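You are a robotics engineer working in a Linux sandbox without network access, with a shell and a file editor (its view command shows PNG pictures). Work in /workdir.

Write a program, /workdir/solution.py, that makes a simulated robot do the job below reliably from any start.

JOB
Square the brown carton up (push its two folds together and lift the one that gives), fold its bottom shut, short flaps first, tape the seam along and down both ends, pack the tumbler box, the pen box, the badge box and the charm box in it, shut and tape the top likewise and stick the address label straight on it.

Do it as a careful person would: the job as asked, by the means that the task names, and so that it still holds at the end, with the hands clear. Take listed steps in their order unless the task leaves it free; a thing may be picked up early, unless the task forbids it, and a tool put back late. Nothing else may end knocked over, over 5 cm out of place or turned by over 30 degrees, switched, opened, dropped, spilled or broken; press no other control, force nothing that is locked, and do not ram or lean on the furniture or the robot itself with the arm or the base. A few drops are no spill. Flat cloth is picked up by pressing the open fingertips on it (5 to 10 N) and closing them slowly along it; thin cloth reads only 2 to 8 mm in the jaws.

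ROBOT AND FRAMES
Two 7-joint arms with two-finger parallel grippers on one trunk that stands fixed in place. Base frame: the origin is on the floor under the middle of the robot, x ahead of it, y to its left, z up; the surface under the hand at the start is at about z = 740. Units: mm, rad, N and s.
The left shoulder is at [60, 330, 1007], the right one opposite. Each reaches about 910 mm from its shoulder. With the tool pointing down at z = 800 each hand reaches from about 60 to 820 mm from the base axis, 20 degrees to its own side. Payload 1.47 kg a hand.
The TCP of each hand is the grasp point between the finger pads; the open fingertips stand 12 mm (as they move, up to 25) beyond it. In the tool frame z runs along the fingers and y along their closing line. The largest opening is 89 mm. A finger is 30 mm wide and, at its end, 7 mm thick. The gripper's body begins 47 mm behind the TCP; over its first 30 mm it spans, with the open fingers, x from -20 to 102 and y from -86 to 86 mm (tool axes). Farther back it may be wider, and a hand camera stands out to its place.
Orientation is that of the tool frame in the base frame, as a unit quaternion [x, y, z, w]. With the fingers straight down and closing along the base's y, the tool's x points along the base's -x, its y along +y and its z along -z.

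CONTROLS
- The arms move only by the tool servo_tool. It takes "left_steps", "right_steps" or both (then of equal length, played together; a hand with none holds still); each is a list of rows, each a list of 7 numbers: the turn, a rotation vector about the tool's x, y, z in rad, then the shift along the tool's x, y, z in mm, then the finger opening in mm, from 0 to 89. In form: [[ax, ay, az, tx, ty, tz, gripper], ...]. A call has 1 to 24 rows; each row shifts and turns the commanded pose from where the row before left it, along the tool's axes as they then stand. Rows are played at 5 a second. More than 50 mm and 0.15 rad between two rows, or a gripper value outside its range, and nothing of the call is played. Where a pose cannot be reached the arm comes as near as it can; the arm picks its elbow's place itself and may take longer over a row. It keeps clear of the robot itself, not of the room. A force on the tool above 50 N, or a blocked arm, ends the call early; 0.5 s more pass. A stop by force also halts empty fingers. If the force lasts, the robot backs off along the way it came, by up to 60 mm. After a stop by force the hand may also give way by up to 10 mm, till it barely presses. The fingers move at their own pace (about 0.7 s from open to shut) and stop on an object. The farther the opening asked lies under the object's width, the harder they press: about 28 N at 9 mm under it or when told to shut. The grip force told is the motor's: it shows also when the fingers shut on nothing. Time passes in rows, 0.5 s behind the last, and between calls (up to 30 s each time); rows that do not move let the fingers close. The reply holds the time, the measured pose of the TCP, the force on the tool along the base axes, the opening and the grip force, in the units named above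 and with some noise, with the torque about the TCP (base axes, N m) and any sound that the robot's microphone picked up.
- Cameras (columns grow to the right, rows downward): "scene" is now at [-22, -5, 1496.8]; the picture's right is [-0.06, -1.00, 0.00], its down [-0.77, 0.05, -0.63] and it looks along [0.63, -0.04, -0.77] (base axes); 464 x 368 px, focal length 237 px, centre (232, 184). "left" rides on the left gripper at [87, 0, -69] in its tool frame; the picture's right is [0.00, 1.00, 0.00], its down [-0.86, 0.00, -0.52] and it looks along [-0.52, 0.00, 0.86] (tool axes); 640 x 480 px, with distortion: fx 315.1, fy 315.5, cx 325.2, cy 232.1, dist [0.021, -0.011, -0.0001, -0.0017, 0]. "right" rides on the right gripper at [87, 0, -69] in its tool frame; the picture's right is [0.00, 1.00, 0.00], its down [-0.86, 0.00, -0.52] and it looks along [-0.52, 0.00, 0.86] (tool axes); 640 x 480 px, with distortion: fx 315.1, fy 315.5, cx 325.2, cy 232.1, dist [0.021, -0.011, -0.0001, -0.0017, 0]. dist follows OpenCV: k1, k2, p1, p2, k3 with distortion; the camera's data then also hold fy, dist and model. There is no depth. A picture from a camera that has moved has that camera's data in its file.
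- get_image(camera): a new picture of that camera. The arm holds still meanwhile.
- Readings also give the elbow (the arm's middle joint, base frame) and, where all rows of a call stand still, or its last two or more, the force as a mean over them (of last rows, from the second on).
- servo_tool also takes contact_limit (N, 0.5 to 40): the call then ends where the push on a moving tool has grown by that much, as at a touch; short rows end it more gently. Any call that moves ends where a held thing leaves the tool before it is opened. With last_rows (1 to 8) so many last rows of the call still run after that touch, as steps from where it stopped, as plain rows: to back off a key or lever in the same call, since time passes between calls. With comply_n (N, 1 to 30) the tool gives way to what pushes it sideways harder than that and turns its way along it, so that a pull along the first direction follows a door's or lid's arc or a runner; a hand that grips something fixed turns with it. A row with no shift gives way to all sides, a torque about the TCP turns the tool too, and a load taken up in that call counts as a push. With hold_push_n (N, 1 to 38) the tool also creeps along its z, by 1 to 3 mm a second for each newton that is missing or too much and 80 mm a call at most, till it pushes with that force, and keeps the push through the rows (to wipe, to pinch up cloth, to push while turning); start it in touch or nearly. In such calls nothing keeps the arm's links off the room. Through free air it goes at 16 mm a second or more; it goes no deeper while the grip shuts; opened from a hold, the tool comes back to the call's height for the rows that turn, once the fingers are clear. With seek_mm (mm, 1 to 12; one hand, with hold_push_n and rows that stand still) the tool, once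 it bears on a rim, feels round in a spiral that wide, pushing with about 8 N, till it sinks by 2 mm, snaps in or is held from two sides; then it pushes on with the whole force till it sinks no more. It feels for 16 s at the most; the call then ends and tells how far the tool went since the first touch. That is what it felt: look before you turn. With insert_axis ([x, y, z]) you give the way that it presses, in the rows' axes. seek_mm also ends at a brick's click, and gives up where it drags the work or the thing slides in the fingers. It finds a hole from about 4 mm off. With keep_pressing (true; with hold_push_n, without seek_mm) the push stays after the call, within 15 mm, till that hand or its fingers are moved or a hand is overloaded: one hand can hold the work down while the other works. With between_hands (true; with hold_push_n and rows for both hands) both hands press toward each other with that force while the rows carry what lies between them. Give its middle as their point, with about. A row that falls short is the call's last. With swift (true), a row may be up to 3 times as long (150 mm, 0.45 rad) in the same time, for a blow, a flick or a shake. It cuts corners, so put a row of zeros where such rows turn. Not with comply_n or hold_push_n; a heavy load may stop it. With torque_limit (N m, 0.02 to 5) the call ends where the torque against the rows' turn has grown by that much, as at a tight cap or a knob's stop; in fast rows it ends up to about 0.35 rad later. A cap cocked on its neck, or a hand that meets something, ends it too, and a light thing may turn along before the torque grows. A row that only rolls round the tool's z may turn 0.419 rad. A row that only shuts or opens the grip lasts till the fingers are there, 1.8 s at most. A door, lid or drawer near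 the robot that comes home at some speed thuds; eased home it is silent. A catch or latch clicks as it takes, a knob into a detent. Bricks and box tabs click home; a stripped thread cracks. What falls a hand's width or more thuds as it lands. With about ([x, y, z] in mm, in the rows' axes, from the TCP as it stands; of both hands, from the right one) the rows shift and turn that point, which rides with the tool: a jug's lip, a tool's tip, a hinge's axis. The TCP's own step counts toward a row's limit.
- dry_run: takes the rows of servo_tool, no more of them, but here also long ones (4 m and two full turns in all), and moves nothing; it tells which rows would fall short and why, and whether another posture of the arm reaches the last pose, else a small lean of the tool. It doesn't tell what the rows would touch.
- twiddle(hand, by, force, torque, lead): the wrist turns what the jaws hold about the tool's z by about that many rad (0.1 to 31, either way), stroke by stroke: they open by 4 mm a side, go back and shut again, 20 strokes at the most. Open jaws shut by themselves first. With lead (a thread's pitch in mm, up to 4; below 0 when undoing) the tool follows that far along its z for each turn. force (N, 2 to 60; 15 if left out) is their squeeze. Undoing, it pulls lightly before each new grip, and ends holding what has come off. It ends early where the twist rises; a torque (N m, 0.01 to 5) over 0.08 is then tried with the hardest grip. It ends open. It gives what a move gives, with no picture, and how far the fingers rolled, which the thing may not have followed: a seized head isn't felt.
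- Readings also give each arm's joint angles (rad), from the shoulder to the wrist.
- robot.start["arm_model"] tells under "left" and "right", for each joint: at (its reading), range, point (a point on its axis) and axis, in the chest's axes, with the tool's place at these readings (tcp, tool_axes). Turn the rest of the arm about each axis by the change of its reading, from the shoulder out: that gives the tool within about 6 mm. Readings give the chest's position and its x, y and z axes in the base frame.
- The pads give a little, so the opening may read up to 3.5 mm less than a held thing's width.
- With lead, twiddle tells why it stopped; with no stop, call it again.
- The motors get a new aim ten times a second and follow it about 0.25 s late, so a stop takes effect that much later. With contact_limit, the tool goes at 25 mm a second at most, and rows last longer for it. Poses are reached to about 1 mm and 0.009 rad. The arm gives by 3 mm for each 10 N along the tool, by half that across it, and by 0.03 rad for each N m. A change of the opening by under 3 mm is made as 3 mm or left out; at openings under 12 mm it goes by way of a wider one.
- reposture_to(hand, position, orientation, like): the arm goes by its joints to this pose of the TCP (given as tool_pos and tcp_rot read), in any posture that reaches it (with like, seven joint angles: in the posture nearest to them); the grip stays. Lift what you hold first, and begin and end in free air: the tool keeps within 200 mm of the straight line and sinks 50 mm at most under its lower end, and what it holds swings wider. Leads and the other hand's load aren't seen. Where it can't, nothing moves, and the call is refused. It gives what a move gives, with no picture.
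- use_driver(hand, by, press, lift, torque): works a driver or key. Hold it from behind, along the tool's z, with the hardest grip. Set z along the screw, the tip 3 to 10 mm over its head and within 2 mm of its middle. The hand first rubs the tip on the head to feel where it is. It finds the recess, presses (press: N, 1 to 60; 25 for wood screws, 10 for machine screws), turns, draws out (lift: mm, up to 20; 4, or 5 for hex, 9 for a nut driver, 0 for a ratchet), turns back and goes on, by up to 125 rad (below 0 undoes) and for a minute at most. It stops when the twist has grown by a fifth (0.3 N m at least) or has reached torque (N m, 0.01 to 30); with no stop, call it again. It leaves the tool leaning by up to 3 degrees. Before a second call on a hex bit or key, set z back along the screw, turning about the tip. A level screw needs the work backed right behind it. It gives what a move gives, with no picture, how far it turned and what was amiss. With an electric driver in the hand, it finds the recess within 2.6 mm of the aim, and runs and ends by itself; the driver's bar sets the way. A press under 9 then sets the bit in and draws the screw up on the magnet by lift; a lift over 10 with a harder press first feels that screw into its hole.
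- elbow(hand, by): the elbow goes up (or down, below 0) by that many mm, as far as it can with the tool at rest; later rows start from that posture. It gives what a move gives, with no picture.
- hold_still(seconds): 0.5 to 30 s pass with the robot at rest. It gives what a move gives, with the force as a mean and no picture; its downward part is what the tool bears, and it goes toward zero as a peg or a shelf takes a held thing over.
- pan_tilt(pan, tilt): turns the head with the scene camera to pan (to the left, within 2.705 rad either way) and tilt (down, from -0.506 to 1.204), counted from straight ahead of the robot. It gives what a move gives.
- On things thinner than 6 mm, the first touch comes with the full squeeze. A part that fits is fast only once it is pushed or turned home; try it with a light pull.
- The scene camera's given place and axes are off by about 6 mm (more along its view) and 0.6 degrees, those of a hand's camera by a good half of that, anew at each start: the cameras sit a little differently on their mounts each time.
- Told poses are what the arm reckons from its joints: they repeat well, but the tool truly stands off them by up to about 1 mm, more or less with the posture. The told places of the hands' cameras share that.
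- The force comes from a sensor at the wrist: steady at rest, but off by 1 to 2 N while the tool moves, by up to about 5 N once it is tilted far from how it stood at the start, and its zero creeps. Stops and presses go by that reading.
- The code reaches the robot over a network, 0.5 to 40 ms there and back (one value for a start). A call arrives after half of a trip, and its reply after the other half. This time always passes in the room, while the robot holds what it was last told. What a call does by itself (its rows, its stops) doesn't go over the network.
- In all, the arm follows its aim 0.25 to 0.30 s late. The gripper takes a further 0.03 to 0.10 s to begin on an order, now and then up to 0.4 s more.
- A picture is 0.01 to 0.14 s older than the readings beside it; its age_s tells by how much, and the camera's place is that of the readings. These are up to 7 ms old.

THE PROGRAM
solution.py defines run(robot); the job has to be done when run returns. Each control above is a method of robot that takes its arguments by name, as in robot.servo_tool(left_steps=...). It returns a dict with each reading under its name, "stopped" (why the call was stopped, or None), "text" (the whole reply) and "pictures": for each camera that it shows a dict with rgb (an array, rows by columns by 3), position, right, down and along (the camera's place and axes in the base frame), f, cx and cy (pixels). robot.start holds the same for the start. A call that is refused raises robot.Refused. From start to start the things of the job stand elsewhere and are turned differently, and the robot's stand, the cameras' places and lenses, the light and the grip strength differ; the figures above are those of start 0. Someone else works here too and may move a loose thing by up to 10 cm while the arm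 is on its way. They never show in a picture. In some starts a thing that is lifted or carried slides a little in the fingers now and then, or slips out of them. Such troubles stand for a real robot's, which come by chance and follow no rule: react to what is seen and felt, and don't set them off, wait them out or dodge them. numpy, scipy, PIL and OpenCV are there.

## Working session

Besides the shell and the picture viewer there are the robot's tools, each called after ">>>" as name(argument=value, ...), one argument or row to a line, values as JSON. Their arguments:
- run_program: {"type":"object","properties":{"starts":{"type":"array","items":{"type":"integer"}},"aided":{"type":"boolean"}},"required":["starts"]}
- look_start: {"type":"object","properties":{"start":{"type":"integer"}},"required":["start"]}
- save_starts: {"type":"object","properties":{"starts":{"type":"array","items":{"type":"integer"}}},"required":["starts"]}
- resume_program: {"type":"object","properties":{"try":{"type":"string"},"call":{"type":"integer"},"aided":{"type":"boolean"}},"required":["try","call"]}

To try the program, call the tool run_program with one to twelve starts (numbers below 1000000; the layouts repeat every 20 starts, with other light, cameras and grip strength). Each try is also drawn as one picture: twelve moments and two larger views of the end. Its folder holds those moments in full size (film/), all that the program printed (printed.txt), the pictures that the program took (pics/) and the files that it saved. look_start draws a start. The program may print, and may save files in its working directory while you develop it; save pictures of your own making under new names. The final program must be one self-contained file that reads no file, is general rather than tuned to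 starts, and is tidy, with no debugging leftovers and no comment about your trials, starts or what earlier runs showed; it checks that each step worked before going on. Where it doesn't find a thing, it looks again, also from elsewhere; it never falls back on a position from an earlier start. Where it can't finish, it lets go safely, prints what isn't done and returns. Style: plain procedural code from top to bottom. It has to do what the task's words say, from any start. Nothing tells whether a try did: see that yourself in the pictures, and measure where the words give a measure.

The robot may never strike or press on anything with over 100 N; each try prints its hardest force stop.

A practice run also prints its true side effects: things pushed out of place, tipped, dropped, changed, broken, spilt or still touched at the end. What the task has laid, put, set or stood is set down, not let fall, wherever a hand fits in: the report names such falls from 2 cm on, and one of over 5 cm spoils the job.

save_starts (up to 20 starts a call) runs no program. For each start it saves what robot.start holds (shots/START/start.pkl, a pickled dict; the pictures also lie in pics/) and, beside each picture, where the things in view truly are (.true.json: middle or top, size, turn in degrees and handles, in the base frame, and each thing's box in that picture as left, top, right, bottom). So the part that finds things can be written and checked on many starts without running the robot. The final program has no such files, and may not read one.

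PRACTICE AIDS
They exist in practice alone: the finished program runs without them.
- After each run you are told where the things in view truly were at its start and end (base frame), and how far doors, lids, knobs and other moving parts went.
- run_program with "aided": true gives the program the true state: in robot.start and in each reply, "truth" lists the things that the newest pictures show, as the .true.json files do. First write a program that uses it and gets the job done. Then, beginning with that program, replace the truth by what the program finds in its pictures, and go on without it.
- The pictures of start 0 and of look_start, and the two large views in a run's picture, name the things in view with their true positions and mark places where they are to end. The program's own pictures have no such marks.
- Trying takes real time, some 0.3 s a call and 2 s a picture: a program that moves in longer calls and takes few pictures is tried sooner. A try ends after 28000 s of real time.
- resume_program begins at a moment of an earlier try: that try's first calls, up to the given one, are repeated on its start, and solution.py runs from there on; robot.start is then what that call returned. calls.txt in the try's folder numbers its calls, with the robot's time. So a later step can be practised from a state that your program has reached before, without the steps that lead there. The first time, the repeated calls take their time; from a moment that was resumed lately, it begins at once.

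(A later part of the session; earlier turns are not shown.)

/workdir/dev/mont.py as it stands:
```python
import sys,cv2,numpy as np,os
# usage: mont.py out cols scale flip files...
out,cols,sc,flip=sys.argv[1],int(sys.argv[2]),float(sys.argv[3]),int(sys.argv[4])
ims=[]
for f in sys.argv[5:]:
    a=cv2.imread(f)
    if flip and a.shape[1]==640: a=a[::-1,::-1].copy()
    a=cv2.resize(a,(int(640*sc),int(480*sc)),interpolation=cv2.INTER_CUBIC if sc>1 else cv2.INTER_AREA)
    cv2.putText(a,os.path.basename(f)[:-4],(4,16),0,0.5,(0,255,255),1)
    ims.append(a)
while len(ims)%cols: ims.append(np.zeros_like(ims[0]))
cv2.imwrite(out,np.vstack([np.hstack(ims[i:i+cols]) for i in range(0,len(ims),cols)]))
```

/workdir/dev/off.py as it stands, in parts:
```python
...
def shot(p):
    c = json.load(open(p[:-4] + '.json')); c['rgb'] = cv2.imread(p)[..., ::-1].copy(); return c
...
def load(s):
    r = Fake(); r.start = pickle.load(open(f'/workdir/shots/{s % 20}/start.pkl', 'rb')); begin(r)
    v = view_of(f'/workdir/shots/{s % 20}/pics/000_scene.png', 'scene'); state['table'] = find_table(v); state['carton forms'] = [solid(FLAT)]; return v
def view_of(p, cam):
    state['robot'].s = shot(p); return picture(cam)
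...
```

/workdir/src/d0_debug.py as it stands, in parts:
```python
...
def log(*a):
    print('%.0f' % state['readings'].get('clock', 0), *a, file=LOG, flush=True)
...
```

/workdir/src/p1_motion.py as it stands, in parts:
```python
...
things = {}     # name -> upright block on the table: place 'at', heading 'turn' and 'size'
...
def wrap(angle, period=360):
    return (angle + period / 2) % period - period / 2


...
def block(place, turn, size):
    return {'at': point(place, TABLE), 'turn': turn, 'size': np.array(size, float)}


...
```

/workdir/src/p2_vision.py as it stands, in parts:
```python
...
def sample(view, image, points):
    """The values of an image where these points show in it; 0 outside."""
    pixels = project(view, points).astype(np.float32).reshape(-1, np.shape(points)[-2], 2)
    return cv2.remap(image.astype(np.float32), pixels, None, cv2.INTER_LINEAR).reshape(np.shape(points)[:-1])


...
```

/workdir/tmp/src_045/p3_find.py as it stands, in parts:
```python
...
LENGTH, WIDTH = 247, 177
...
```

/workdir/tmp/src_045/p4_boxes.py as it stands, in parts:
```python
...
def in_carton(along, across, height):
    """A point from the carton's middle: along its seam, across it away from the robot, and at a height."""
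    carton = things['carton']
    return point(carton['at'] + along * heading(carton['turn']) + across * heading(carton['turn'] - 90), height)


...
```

View /workdir/tmp/m.png

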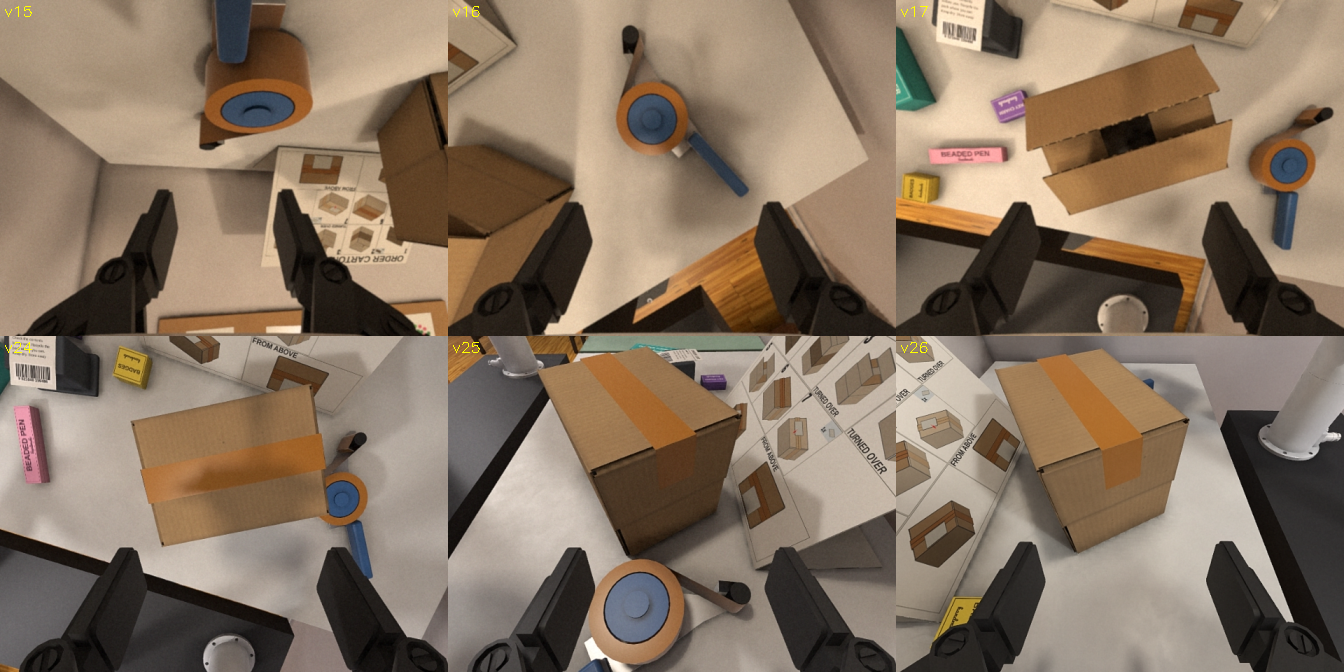

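```bash
cd /workdir/runs; for f in 046*/log.txt; do echo $f $(grep "\-> roll" $f | awk '{printf "%s%s", $4, (NR%4==0?" | ":" ")}'); done; grep -h "snap" 046*/log.txt | grep "roll<" | cut -c1-110 | head -5; grep "SPOT.*carton" 046_start100/log.txt | sed -n '3,9p' | cut -c1-150; awk '$1>=496 && $1<=520' 046_start100/log.txt | grep "roll<\|round_c\|run_tape<" | cut -c1-100
```

```text
046_start100/log.txt -4.0 -3.9 -9.0 5.9 | -1.6 -1.5 -3.5 5.9 | 0.0 0.2 -2.6 5.0 |
046_start101/log.txt -3.7 -1.9 -4.1 11.3 | 0.4 -2.2 -3.4 7.0 |
046_start102/log.txt -1.5 0.2 -1.4 6.4 |
046_start103/log.txt -2.2 -0.8 -1.1 8.1 | -0.2 0.7 -0.1 4.1 |
046_start104/log.txt -3.0 0.5 -1.9 5.9 | -1.9 -2.3 -3.9 -1.9 |
046_start105/log.txt -0.1 -1.1 -3.2 4.6 | 1.2 -1.0 -2.1 2.8 |
046_start106/log.txt -1.1 -0.6 -3.3 10.0 | -0.7 1.1 -2.7 10.2 |
046_start107/log.txt -2.6 -1.7 -3.5 10.3 | -2.4 0.5 -2.6 2.7 |
046_start108/log.txt 0.7 -1.1 -2.2 2.4 | -0.6 0.8 -1.4 1.5 |
046_start109/log.txt
046_start111/log.txt 0.3 0.1 -2.8 5.6 | 0.4 1.6 -1.0 4.2 |
046_start112/log.txt -1.4 -3.6 -3.3 8.3 | 2.7 -3.4 -2.2 4.2 |
1078 roll<run_tape r [363  40 868] F[-2.3  7.8 -3.6] w22.0 g28 : snap, rip 
862 roll<run_tape r [ 642 -479  885] F[ 2.3 -6.  -4.8] w22.0 g27 : rip, snap, rip 
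864 roll<run_tape r [ 641 -477  898] F[ 2.9 -7.2 -5.7] w22.5 g28 : snap, rip 
922 roll<run_tape r [339  49 870] F[-5.   9.5 -3.6] w22.0 g28 : rip, snap, rip 
824 roll<run_tape r [ 634 -507  884] F[ 4.1 -8.4 -3. ] w21.8 g28 : snap, rip 
74 SPOT v08 carton [ 442.3 -245.7] 90.5 form 0 clear 
128 SPOT v09 carton [ 440.6 -358.3] 90.6 form 2 clear 
186 SPOT v10 carton [ 506.3 -230.1] 118.7 form 0 clear true [ 503. -232.  876.] 118.0 kbf=0 kw=89 fbf=0 ftf=0 lbf=0 lw=91 rbf=-0 rw=91
190 SPOT v11 carton [ 501.9 -230.3] 118.9 form 0 clear true [ 503. -232.  876.] 118.0 kbf=0 kw=89 fbf=0 ftf=0 lbf=0 lw=91 rbf=-0 rtf=0 rw=91
196 SPOT v12 carton [ 505.6 -233.7] 119.1 form 0 clear true [ 503. -232.  876.] 118.0 kbf=0 ktf=1 kw=89 fbf=0 lbf=0 ltf=-0 lw=91 rbf=-0 rw=91
286 SPOT v13 carton [ 504.9 -232.4] -61.8 form 0 clear true [ 504.5 -233.5  876. ] 118.0 kbf=50 ktf=1 kw=90 fbf=50 lbf=88 ltf=-0 lw=90 rbf=88 rw=90
440 SPOT v17 carton [ 507.8 -241. ] 120.0 form 0 clear true [ 508.5 -242.   876. ] 119.0 kbf=53 ktf=1 kw=88 fbf=53 lbf=89 ltf=-0 lw=92 rbf=89 rw=92
496 roll<run_tape r [ 658 -509  967] F[ 4.1 -3.8 -4.9] w22.0 g28 : rip 
496 roll<run_tape r [ 657 -508  966] F[ 5.2 -6.  -5. ] w22.0 g28  
497 roll<run_tape r [ 656 -508  967] F[ 5.5 -7.1 -4.3] w22.0 g28  
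498 roll<run_tape r [ 656 -507  979] F[ 5.5 -7.  -6.4] w22.4 g28  
500 roll<run_tape r [ 655 -507  994] F[ 5.8 -7.6 -6.2] w22.4 g28 : rip 
501 roll<run_tape r [ 655 -507 1005] F[ 6.  -7.5 -6.5] w22.4 g28 : rip 
503 round_corner<run_tape r [ 648 -493 1038] F[ 5.4 -6.5 -6.3] w22.4 g28  
504 round_corner<run_tape r [ 647 -492 1046] F[ 4.3 -4.7 -2.5] w22.0 g28 : rip 
505 round_corner<run_tape r [ 648 -487 1049] F[ 1.1  0.6 -4.9] w22.0 g28  
509 run_tape<tape_seam r [ 606 -416 1112] F[ 0.7  0.7 -4.8] w22.0 g28  
510 roll<run_tape r [ 606 -417 1107] F[ 1.1 -0.4  3.6] w22.0 g28  
512 roll<run_tape r [ 589 -387 1113] F[ 1.4 -0.3  4.1] w22.0 g28 : rip 
514 roll<run_tape r [ 572 -358 1118] F[ 1.6 -0.2  5.1] w22.0 g28 : rip, rip 
516 roll<run_tape r [ 554 -328 1122] F[ 1.6 -0.2  4.4] w22.0 g28 : rip 
518 roll<run_tape r [ 537 -296 1126] F[1.2 0.3 5. ] w22.0 g27 : rip 
520 roll<run_tape r [ 520 -266 1128] F[ 1.4 -0.2  5.5] w22.0 g28 : rip 
```

```bash
cd /workdir/runs; grep -H "snap" 046*/log.txt | grep "roll<" | cut -c8-125 | sed 's/.log.txt//; s/roll<run_tape//'; grep -B3 -A3 "snap" 021_start0/printed.txt | cut -c1-200 | head -40
```

```text
rt100:1078  r [363  40 868] F[-2.3  7.8 -3.6] w22.0 g28 : snap, rip 
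rt101:862  r [ 642 -479  885] F[ 2.3 -6.  -4.8] w22.0 g27 : rip, snap, rip 
rt101:864  r [ 641 -477  898] F[ 2.9 -7.2 -5.7] w22.5 g28 : snap, rip 
rt101:922  r [339  49 870] F[-5.   9.5 -3.6] w22.0 g28 : rip, snap, rip 
rt104:824  r [ 634 -507  884] F[ 4.1 -8.4 -3. ] w21.8 g28 : snap, rip 
rt104:825  r [ 634 -506  897] F[ 4.7 -8.7 -5. ] w22.6 g28 : snap, rip 
rt104:880  r [342  37 868] F[-4.4  7.  -4. ] w21.8 g28 : rip, snap, rip 
rt106:959  r [370  30 870] F[-5.7  7.5 -1.3] w22.1 g28 : rip, snap, rip 
rt107:866  r [340  30 868] F[-4.4  8.8 -3.2] w22.0 g28 : rip, snap, rip 
rt108:918  r [356  53 869] F[-5.8  9.4 -2.8] w22.1 g28 : rip, snap, rip 
rt111:888  r [318  33 868] F[-4.4  8.  -2.9] w22.1 g27 : rip, snap, rip 
rt112:851  r [ 643 -499  885] F[ 4.3 -7.4 -3. ] w22.0 g20 : snap, rip 
rt112:853  r [ 641 -496  898] F[ 4.1 -6.7 -4.6] w22.8 g20 : snap, rip 
rt112:912  r [340  29 868] F[-4.8  7.2 -2.6] w22.4 g20 : snap, rip 
s -120 dz -55 a 84 [-0.5 -6.8 -3.8] [ 0.  -0.6 16.2] [-0.99, -0.1, 0.02] 
s -120 dz -65 a 84 [-0.7 -6.5 -3.6] [ 0.3 -1.3 16. ] [-0.94, -0.12, 0.07] 
s -170 dz -20 a 84 [-0.9 -0.8 -4.3] [ 0.9 -2.2 15.6] [0.16, -0.08, 0.1] 
s -170 dz 60 a 84 [-1.  -0.8 -4.3] [ 0.3 -1.8 15.9] [0.17, -0.08, 0.1] heard: snap
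s -60 dz 60 a 84 [-0.6 -1.  -4.1] [ 0.3 -1.8 15.9] [0.17, -0.04, 0.13] 
s -60 dz 20 a 84 [-0.8 -0.6 -4. ] [ 0.5 -1.7 15.9] [0.16, -0.04, 0.08] 
s -60 dz 12 a 84 [-0.7 -0.7 -1.6] [ 0.3 -1.8 15.8] [0.18, -0.02, 0.08] 
--
s -40 dz 6 a 84 [-0.5 -2.1  8.4] [ 0.3 -1.8 15.8] [0.0, 0.01, 0.1] heard: rip
s -20 dz 6 a 84 [-0.5 -2.4  8.9] [ 0.5 -2.1 15.6] [0.01, 0.04, 0.11] heard: rip
s -20 dz 40 a 84 [-0.8 -0.7 -4.3] [ 0.2 -1.5 15.9] [0.17, -0.09, 0.09] 
s -60 dz 140 a 84 [-0.9 -0.7 -4.5] [ 0.1 -1.7 15.9] [0.15, -0.1, 0.09] heard: snap
[back] t=261.2 l [ 487.8 -160.3  948.6] F[-0.1 -1.6 16. ] w78 | r [ 431.3 -613.6  811.4] F[-0.6  0.  -4.4] w22 

[down] t=262.9 l [ 487.8 -160.3  948.6] F[ 0.1 -1.5 15.9] w78 | r [ 431.4 -615.5  774.1] F[-0.5 -0.4 -4.1] w22 
```

```bash
cd /workdir/dev; cat > g11.py <<'E'
# rectified views of both carton ends after each taping
exec(open('off.py').read())
import re
rows=[]
for d in sys.argv[1:]:
    d='../runs/'+d; load(0); L=open(d+'/log.txt').read(); row=[]
    for m in re.finditer(r'== is_taped (\S+)\n(?:.*\n)*?.*SPOT v(\d+) carton \[\s*(\S+)\s+(\S+)\s*\] (\S+) form 0 clear.*\n(?:.*\n)*?.*-> is_taped (\w+)',L):
        if m[6]!='True': continue
        top=float(m[1]); things['carton']=block((float(m[3]),float(m[4])),120+wrap(float(m[5])-120,180),(1,1,1))
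        for k,side in ((1,-1),(2,1)):
            p=d+'/v%02d.png'%(int(m[2])+k); c=shot(p); v=view_of(p,c['camera'])
            g=np.array([[in_carton(side*LENGTH/2,a,top-dd) for a in np.arange(-45,45,0.5)] for dd in np.arange(-10,115,0.5)])
            im=cv2.cvtColor(cv2.merge([v['hue'],v['saturation'],v['value']]),cv2.COLOR_HSV2BGR)
            o=np.dstack([sample(v,im[...,i],g) for i in range(3)]); o=np.clip(o/np.percentile(o,95)*230,0,255).astype(np.uint8)
            for dd in range(0,101,10): o[(dd+10)*2,:(16 if dd%50==0 else 7)]=255
            row.append(o)
    rows.append(np.hstack(row+[np.zeros_like(row[0])]*(4-len(row))))
if len(rows)%2: rows.append(rows[0]*0)
cv2.imwrite('../tmp/m.png',np.vstack([np.hstack(rows[i:i+2]) for i in range(0,len(rows),2)]))
E
python3 g11.py 046_start100 046_start101 046_start104 046_start105 046_start111 046_start112
```

```text
(no output)
```

View /workdir/tmp/m.png

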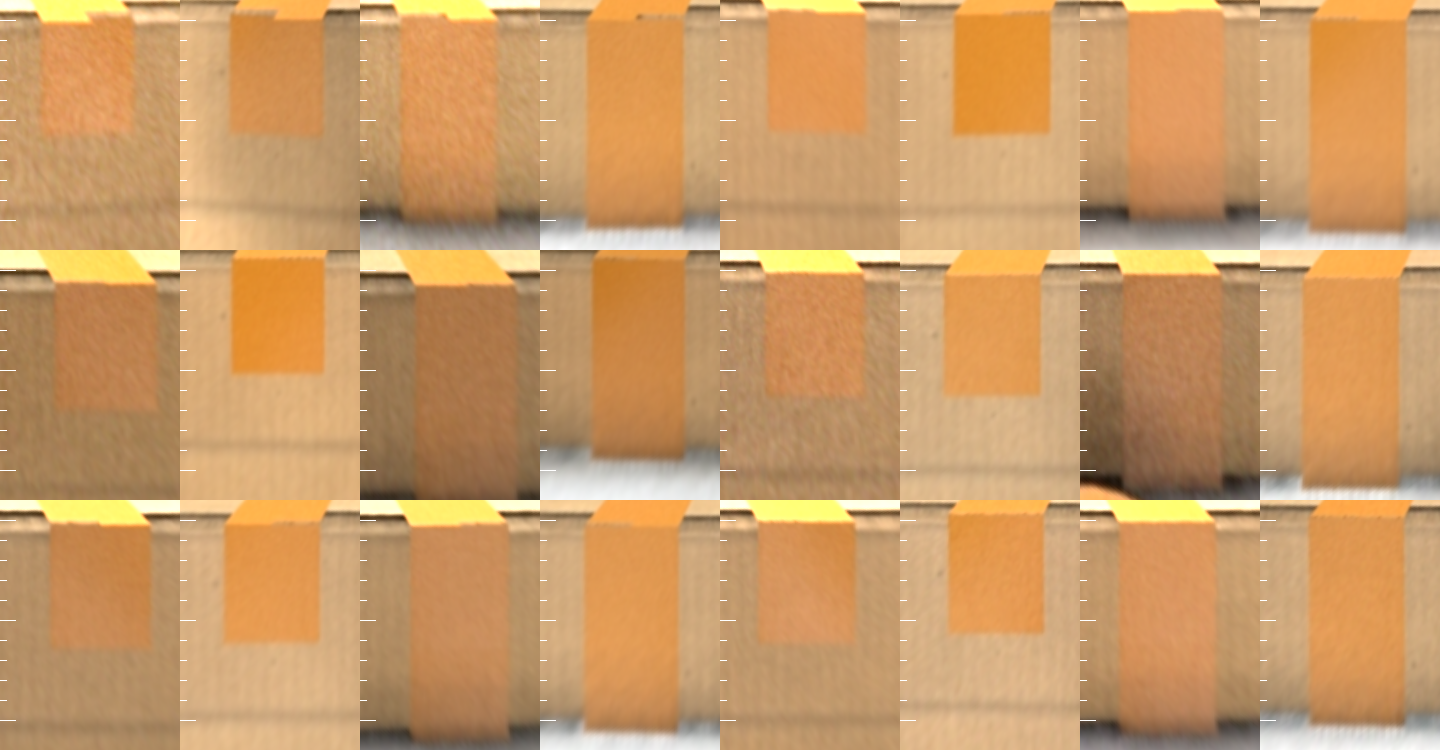

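```bash
cd /workdir/runs; for f in 046*/log.txt; do echo $f $(grep -A8 "== lay_gun_down" $f | grep "\-> lower" | awk '{print $4}'); done; awk '$1>=314 && $1<=327 || $1>=410 && $1<=428' 046_start100/log.txt | cut -c1-130; ls 046_start100/film 046_start106/film | tr '\n' ' '; grep -n "^2[0-9][0-9] \|^3[0-9][0-9] " 046_start100/calls.txt | awk '$2>=318 && $2<=340' | head -0; awk '$2>=322 && $2<=338' 046_start100/calls.txt
```

```text
046_start100/log.txt 8.1 1.8 4.6
046_start101/log.txt 2.2 0.2
046_start102/log.txt 2.2
046_start103/log.txt 1.3 0.3
046_start104/log.txt 1.2 3.2
046_start105/log.txt 0.9 -0.3
046_start106/log.txt 0.3
046_start107/log.txt 3.0 4.3
046_start108/log.txt 0.0 0.4
046_start109/log.txt
046_start111/log.txt 0.8 2.1
046_start112/log.txt 0.4 0.6
314 SWING right [ 0.2 -0.5 -0.7  2.4 -0.5  0.8  0.4] [-0.7 -0.4  0.   2.5  0.9  0.6  1.8] True
317 travel<take_gun r [ 422 -622  913] F[ 0.9  0.8 -0.2] w55.7  
317 SPOT v15 gun [ 473.7 -594.4] 11.0 form 0 UNCLEAR true [474.0, -591.0, 769.0] 10.0
319 take_gun<tape_seam r [ 422 -622  828] F[ 1.   0.7 -0.3] w55.7  
323 take_gun<tape_seam r [ 435 -621  773] F[ 1.2  0.6 -0.1] w55.7  
324 set_jaws<take_gun r [ 435 -620  773] F[1.4 2.3 2. ] w22.0  
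326 take_gun<tape_seam r [ 436 -620  822] F[ 1.2  0.7 -4.1] w22.0 g28  
326 == poise_gun 928.5
414 SWING right [ 1.4 -1.1 -0.9  2.1 -1.4  1.   0. ] [-0.7 -0.4  0.   2.5  0.9  0.6  1.8] True
416 travel<lay_gun_down r [ 436 -619 1000] F[ 0.7  0.7 -4. ] w22.0 g28  
418 lay_gun_down<tape_seam r [ 436 -618  832] F[ 0.7  0.6 -4.1] w22.0 g28  
418 == lower right
420 lower<lay_gun_down r [ 437 -618  786] F[ 1.3  0.5 -2.4] w22.0 g28  
422 lower<lay_gun_down r [ 436 -618  781] F[ 1.1  0.3 -2.8] w22.0 g28  STOP stopped in row 6 (right hand): the force on the tool c
422    -> lower 8.1
424 set_jaws<release r [ 436 -618  780] F[0.9 0.4 0.1] w55.7 g0  
425 back_off<lay_gun_down r [ 422 -621  795] F[0.7 0.7 0. ] w55.7 g0  
427 back_off<lay_gun_down r [ 425 -622  950] F[ 0.6  0.7 -0.1] w55.7 g0  
046_start100/film: 00_0s.png 01_45s.png 02_84s.png 03_151s.png 04_214s.png 05_334s.png 06_468s.png 07_678s.png 08_794s.png 09_980s.png 10_1147s.png 11_1248s.png  046_start106/film: 00_0s.png 01_33s.png 02_70s.png 03_123s.png 04_183s.png 05_265s.png 06_332s.png 07_464s.png 08_648s.png 09_799s.png 10_935s.png 11_1035s.png 142 323.2 s servo_tool
143 324.4 s servo_tool
144 326.4 s servo_tool
145 328.8 s servo_tool
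146 332.6 s reposture_to
147 334.3 s servo_tool
148 336.1 s elbow
149 337.1 s hold_still
```

```bash
cd /workdir/runs; grep -h "\-> tape_share" 046*/log.txt | awk '{print $4}' | sort | uniq -c; ls 02[0-9]_start0/*.png | grep -v film | tr '\n' ' ' | cut -c1-1500
```

```text
      1 0.0
      1 0.9
     59 1.0
020_start0/l0.png 020_start0/l1.png 020_start0/l2.png 020_start0/l3.png 020_start0/l4.png 020_start0/l5.png 020_start0/l6.png 020_start0/s3.png 020_start0/s4.png 020_start0/s5.png 020_start0/s6.png 021_start0/l0.png 021_start0/l1.png 021_start0/l2.png 021_start0/l3.png 021_start0/r0.png 021_start0/r1.png 021_start0/s1.png 023_start0/l0.png 023_start0/l1.png 023_start0/l2.png 023_start0/r0.png 023_start0/r1.png 023_start0/r105.png 023_start0/r115.png 023_start0/r130.png 023_start0/r150.png 023_start0/r2.png 023_start0/r3.png 024_start0/l0.png 024_start0/l1.png 024_start0/l2.png 024_start0/r0.png 024_start0/r120.png 024_start0/r130.png 024_start0/r140.png 024_start0/r150.png 024_start0/r165.png 024_start0/r180.png 024_start0/r188.png 024_start0/r300.png 024_start0/r308.png 024_start0/r316.png 024_start0/r330.png 024_start0/r350.png 025_start0/l0.png 025_start0/l1.png 025_start0/l2.png 025_start0/r0.png 025_start0/r120.png 025_start0/r130.png 025_start0/r140.png 025_start0/r150.png 025_start0/r165.png 025_start0/r180.png 025_start0/r188.png 025_start0/r300.png 025_start0/r308.png 025_start0/r316.png 025_start0/r330.png 025_start0/r350.png 026_start0/l0.png 026_start0/l1.png 026_start0/r1.png 026_start0/s0.png 026_start0/s1.png 026_start0/s13.png 026_start0/s16.png 026_start0/s19.png 026_start0/s22.png 026_start0/s25.png 026_start0/s28.png 026_start0/s40.png 026_start0/s41.png 027_start0/a0.png 027_start0/a1.png 027_start0/a2.png 027_start0/b0.png 027_start0/b1.png 027_start0/b2.
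```

```bash
cd /workdir/runs; python3 ../dev/mont.py ../tmp/m.png 3 0.6 0 021_start0/r0.png 021_start0/r1.png 023_start0/r130.png 025_start0/r0.png 025_start0/r150.png 025_start0/r330.png; ls 03[3-9]*/*.png 04[0-3]*/*.png | grep -v "film\|/v[0-9]" | tr '\n' ' ' | cut -c1-900
```

```text
033_start3/endL.png 033_start3/endR.png 040_start3/a10.png 040_start3/a19.png 040_start3/b10.png 040_start3/b19.png 040_start3/c10.png 040_start3/c19.png 040_start3/d10.png 040_start3/d19.png 040_start3/e10.png 040_start3/e19.png 040_start3/s10.png 040_start3/s19.png 041_start2/b34_0.png 041_start2/b38_-6.png 041_start2/b38_6.png 041_start2/b42_0.png 041_start2/c34_0.png 041_start2/c38_-6.png 041_start2/c38_6.png 041_start2/c42_0.png 041_start2/end.png 041_start2/hover.png 041_start3/b34_0.png 041_start3/b38_-6.png 041_start3/b38_6.png 041_start3/b42_0.png 041_start3/c34_0.png 041_start3/c38_-6.png 041_start3/c38_6.png 041_start3/c42_0.png 041_start3/end.png 041_start3/hover.png 
```

View /workdir/tmp/m.png

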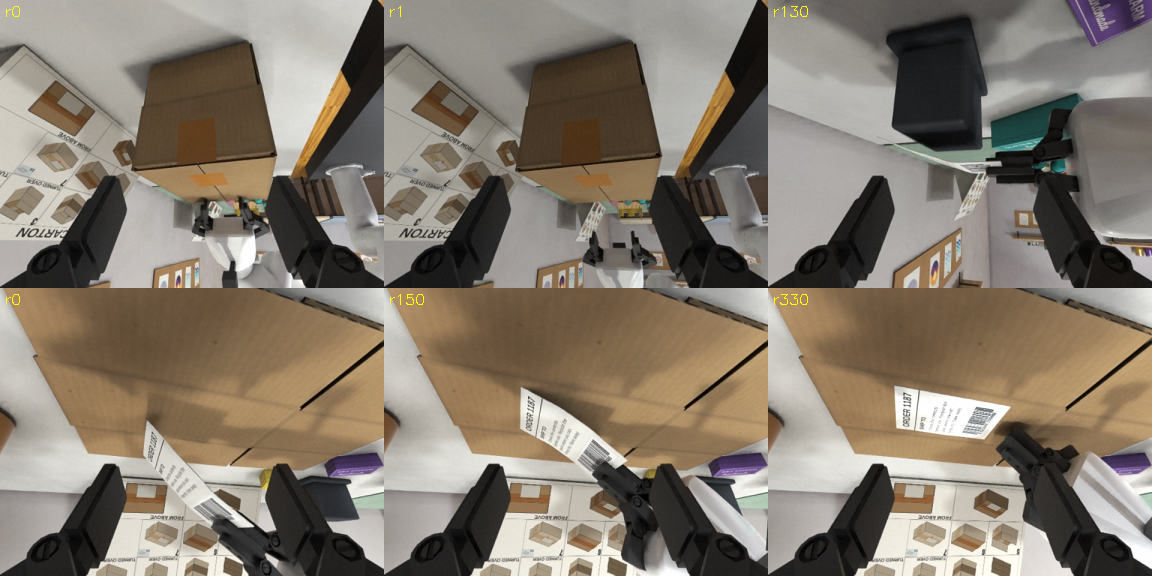

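```bash
cd /workdir/runs; for f in 041_start2/pics/*right.json; do python3 - "$f" <<'E'
import json,sys
c=json.load(open(sys.argv[1])); print(sys.argv[1][-14:], [round(x) for x in c['position']], end='; ')
E
done; python3 ../dev/mont.py ../tmp/m.png 3 0.6 0 041_start2/hover.png 041_start2/end.png 033_start3/endR.png; grep -n "hover\|save(" ../dev/*.py | grep "save(" | tail -12 | cut -c1-160
```

```text
000_right.json [327, -208, 1159]; 006_right.json [541, -503, 1130]; 009_right.json [397, -221, 1153]; 023_right.json [539, -529, 1130]; 027_right.json [320, -527, 873]; 033_right.json [381, -533, 782]; 038_right.json [380, -532, 902]; 048_right.json [542, -528, 1129]; 051_right.json [310, -532, 848]; 057_right.json [382, -538, 766]; 063_right.json [383, -538, 886]; 073_right.json [540, -534, 1130]; 076_right.json [324, -540, 861]; 082_right.json [391, -544, 775]; 087_right.json [392, -543, 894]; 097_right.json [546, -538, 1130]; 099_right.json [320, -546, 862]; 105_right.json [387, -550, 775]; 110_right.json [388, -550, 895]; 123_right.json [556, -542, 1130]; 125_right.json [329, -552, 861]; 166_right.json [550, -548, 1130]; ../dev/r1.py:16:        make_way(hand, pose); travel(hand, pose); save(hand, n)
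../dev/r5.py:5:    save('right', tag)
../dev/r5.py:19:        log(travel('right', ready, rest)); save('right', 'a%d' % tilt)
../dev/r5.py:22:        go('right', shifted(rest, 200 * Z - 100 * X + 60 * Y), step=30); wait(3); where('d%d' % tilt); save('scene', 's%d' % tilt)
../dev/r6.py:17:        go('right', opened(over(rest, 40), 56), step=25); go('right', opened(rest, 56), contact_limit=8); set_jaws('right', 0); where('b' + tag)
../dev/r6.py:18:        go('right', shifted(rest, 50 * Z), step=8); go('right', shifted(rest, 120 * Z)); wait(1); where('c' + tag); save('right', 'c' + tag)
../dev/r6.py:25:    take_gun(); poise_gun(top); log(joints()); where('hover'); save('scene', 'hover')
../dev/r6.py:30:        if b == 22: save('scene', 'end'); where('end')
```

View /workdir/tmp/m.png

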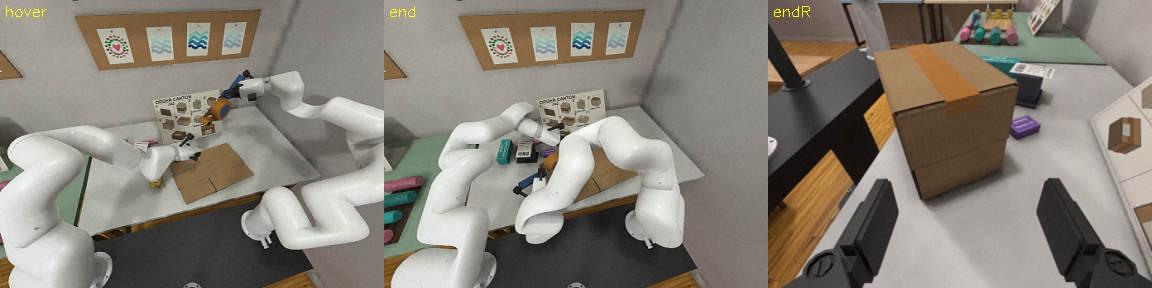

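```bash
cd /workdir/runs; python3 ../dev/mont.py ../tmp/m.png 4 0.5 0 041_start2/c34_0.png 041_start2/c38_6.png 041_start2/c38_-6.png 041_start2/c42_0.png; grep "^[0-9]* *[bc][34]" 041_start2/log.txt | cut -c1-200 | head; cat ../dev/r6.py | head -24
```

```text
44 b34_0 centre [-33.7  17.2  28.5] handle [ 43.8   0.5 -24.5] tilt 34.3 along 50.0 perp 4.5 [0.1 0.5 0.9] 25.8
48 c34_0 centre [-33.5  16.9  29.8] handle [ 42.4   0.3 -25.7] tilt 36.2 along 49.4 perp 4.3 [-0.3  0.  -4.1] 25.8
75 b42_0 centre [-32.2  17.2  32.5] handle [ 38.1   0.1 -29.9] tilt 41.6 along 48.3 perp 2.9 [-0.6  1.4  2.1] 25.7
81 c42_0 centre [-32.3  17.3  33.1] handle [ 37.4   0.2 -30. ] tilt 42.2 along 47.8 perp 2.8 [ 0.1  0.1 -4.3] 25.9
108 b38_6 centre [-34.3  17.2  31.1] handle [ 40.3   0.2 -26.1] tilt 37.5 along 47.9 perp 3.8 [0.  1.4 2.1] 25.8
114 c38_6 centre [-34.5  17.5  31.1] handle [ 38.2   0.1 -26.9] tilt 38.6 along 46.7 perp 2.8 [-0.1  0.  -4. ] 25.5
142 b38_-6 centre [-37.3  18.3  33.2] handle [ 36.6  -0.1 -23.4] tilt 37.4 along 43.3 perp 3.7 [-0.1 -0.1 -0.2] 25.8
147 c38_-6 centre [-36.9  17.2  36.6] handle [ 32.1  -0.3 -26.4] tilt 42.4 along 41.5 perp 2.2 [ 0.2  0.1 -4. ] 25.9
def joints(h='right'): return reading(h, 'joint angles').round(2).tolist(), reading(h, 'elbow').round().tolist()
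def where(tag):
    for camera in ('scene', 'right'):
        t = {t['name']: t for t in state['robot'].get_image(camera=camera).get('truth', [])}.get('blue tape gun')
        if t:
            place, axes, _ = measured('right'); c, h = (t['centre'] - place) @ axes, (np.array(t['handles'][0]) - place) @ axes
            a = np.degrees(np.arctan2(c[2] - h[2], h[0] - c[0]))
            log(tag, 'centre', c, 'handle', h, 'tilt %.1f along %.1f perp %.1f' % (a, h[0] * cos(a) - h[2] * sin(a), h[0] * sin(a) + h[2] * cos(a)), force('right'), reading('right', 'finger_force')); return
    log(tag, 'unseen')
def run(robot):
    global GUN_TILT
    begin(robot); survey()
    for tilt, ahead in ((34, 0), (42, 0), (38, 6), (38, -6)):
        GUN_TILT = tilt; tag = '%d_%d' % (tilt, ahead)
        find('gun'); gun = things.pop('gun'); rest = shifted(resting_gun_pose(gun), ahead * heading(gun['turn'])); ready = opened(over(rest), 56)
        log(travel('right', ready, rest)); log('ready', spot(picture('right'), 'gun'))
        go('right', opened(over(rest, 40), 56), step=25); go('right', opened(rest, 56), contact_limit=8); set_jaws('right', 0); where('b' + tag); save('right', 'b' + tag)
        go('right', shifted(rest, 50 * Z), step=8); go('right', shifted(rest, 120 * Z)); wait(1); where('c' + tag); save('right', 'c' + tag)
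        go('right', shifted(rest, 60 * Z)); lower('right', rest); release('right', 56); back_off('right', over(aim('right'))); things['gun'] = gun
    GUN_TILT = 38; top = UPRIGHT
    things['carton'] = block((510, -220), 120, (247, 177, 105)); seam = heading(120)
    path = [tips_on(in_carton(70, 0, top + height), Z, pitched(seam, pitch), 76) for height, pitch in ((85, 60), (0, 60), (-5, 48), (-8, 35))]
    log(travel('left', *path, holding_pose(top), shifted(holding_pose(top), 120 * Z)), go('left', *path[1:]), joints('left'))
    raise_elbow('left'); log(joints('left'))
```

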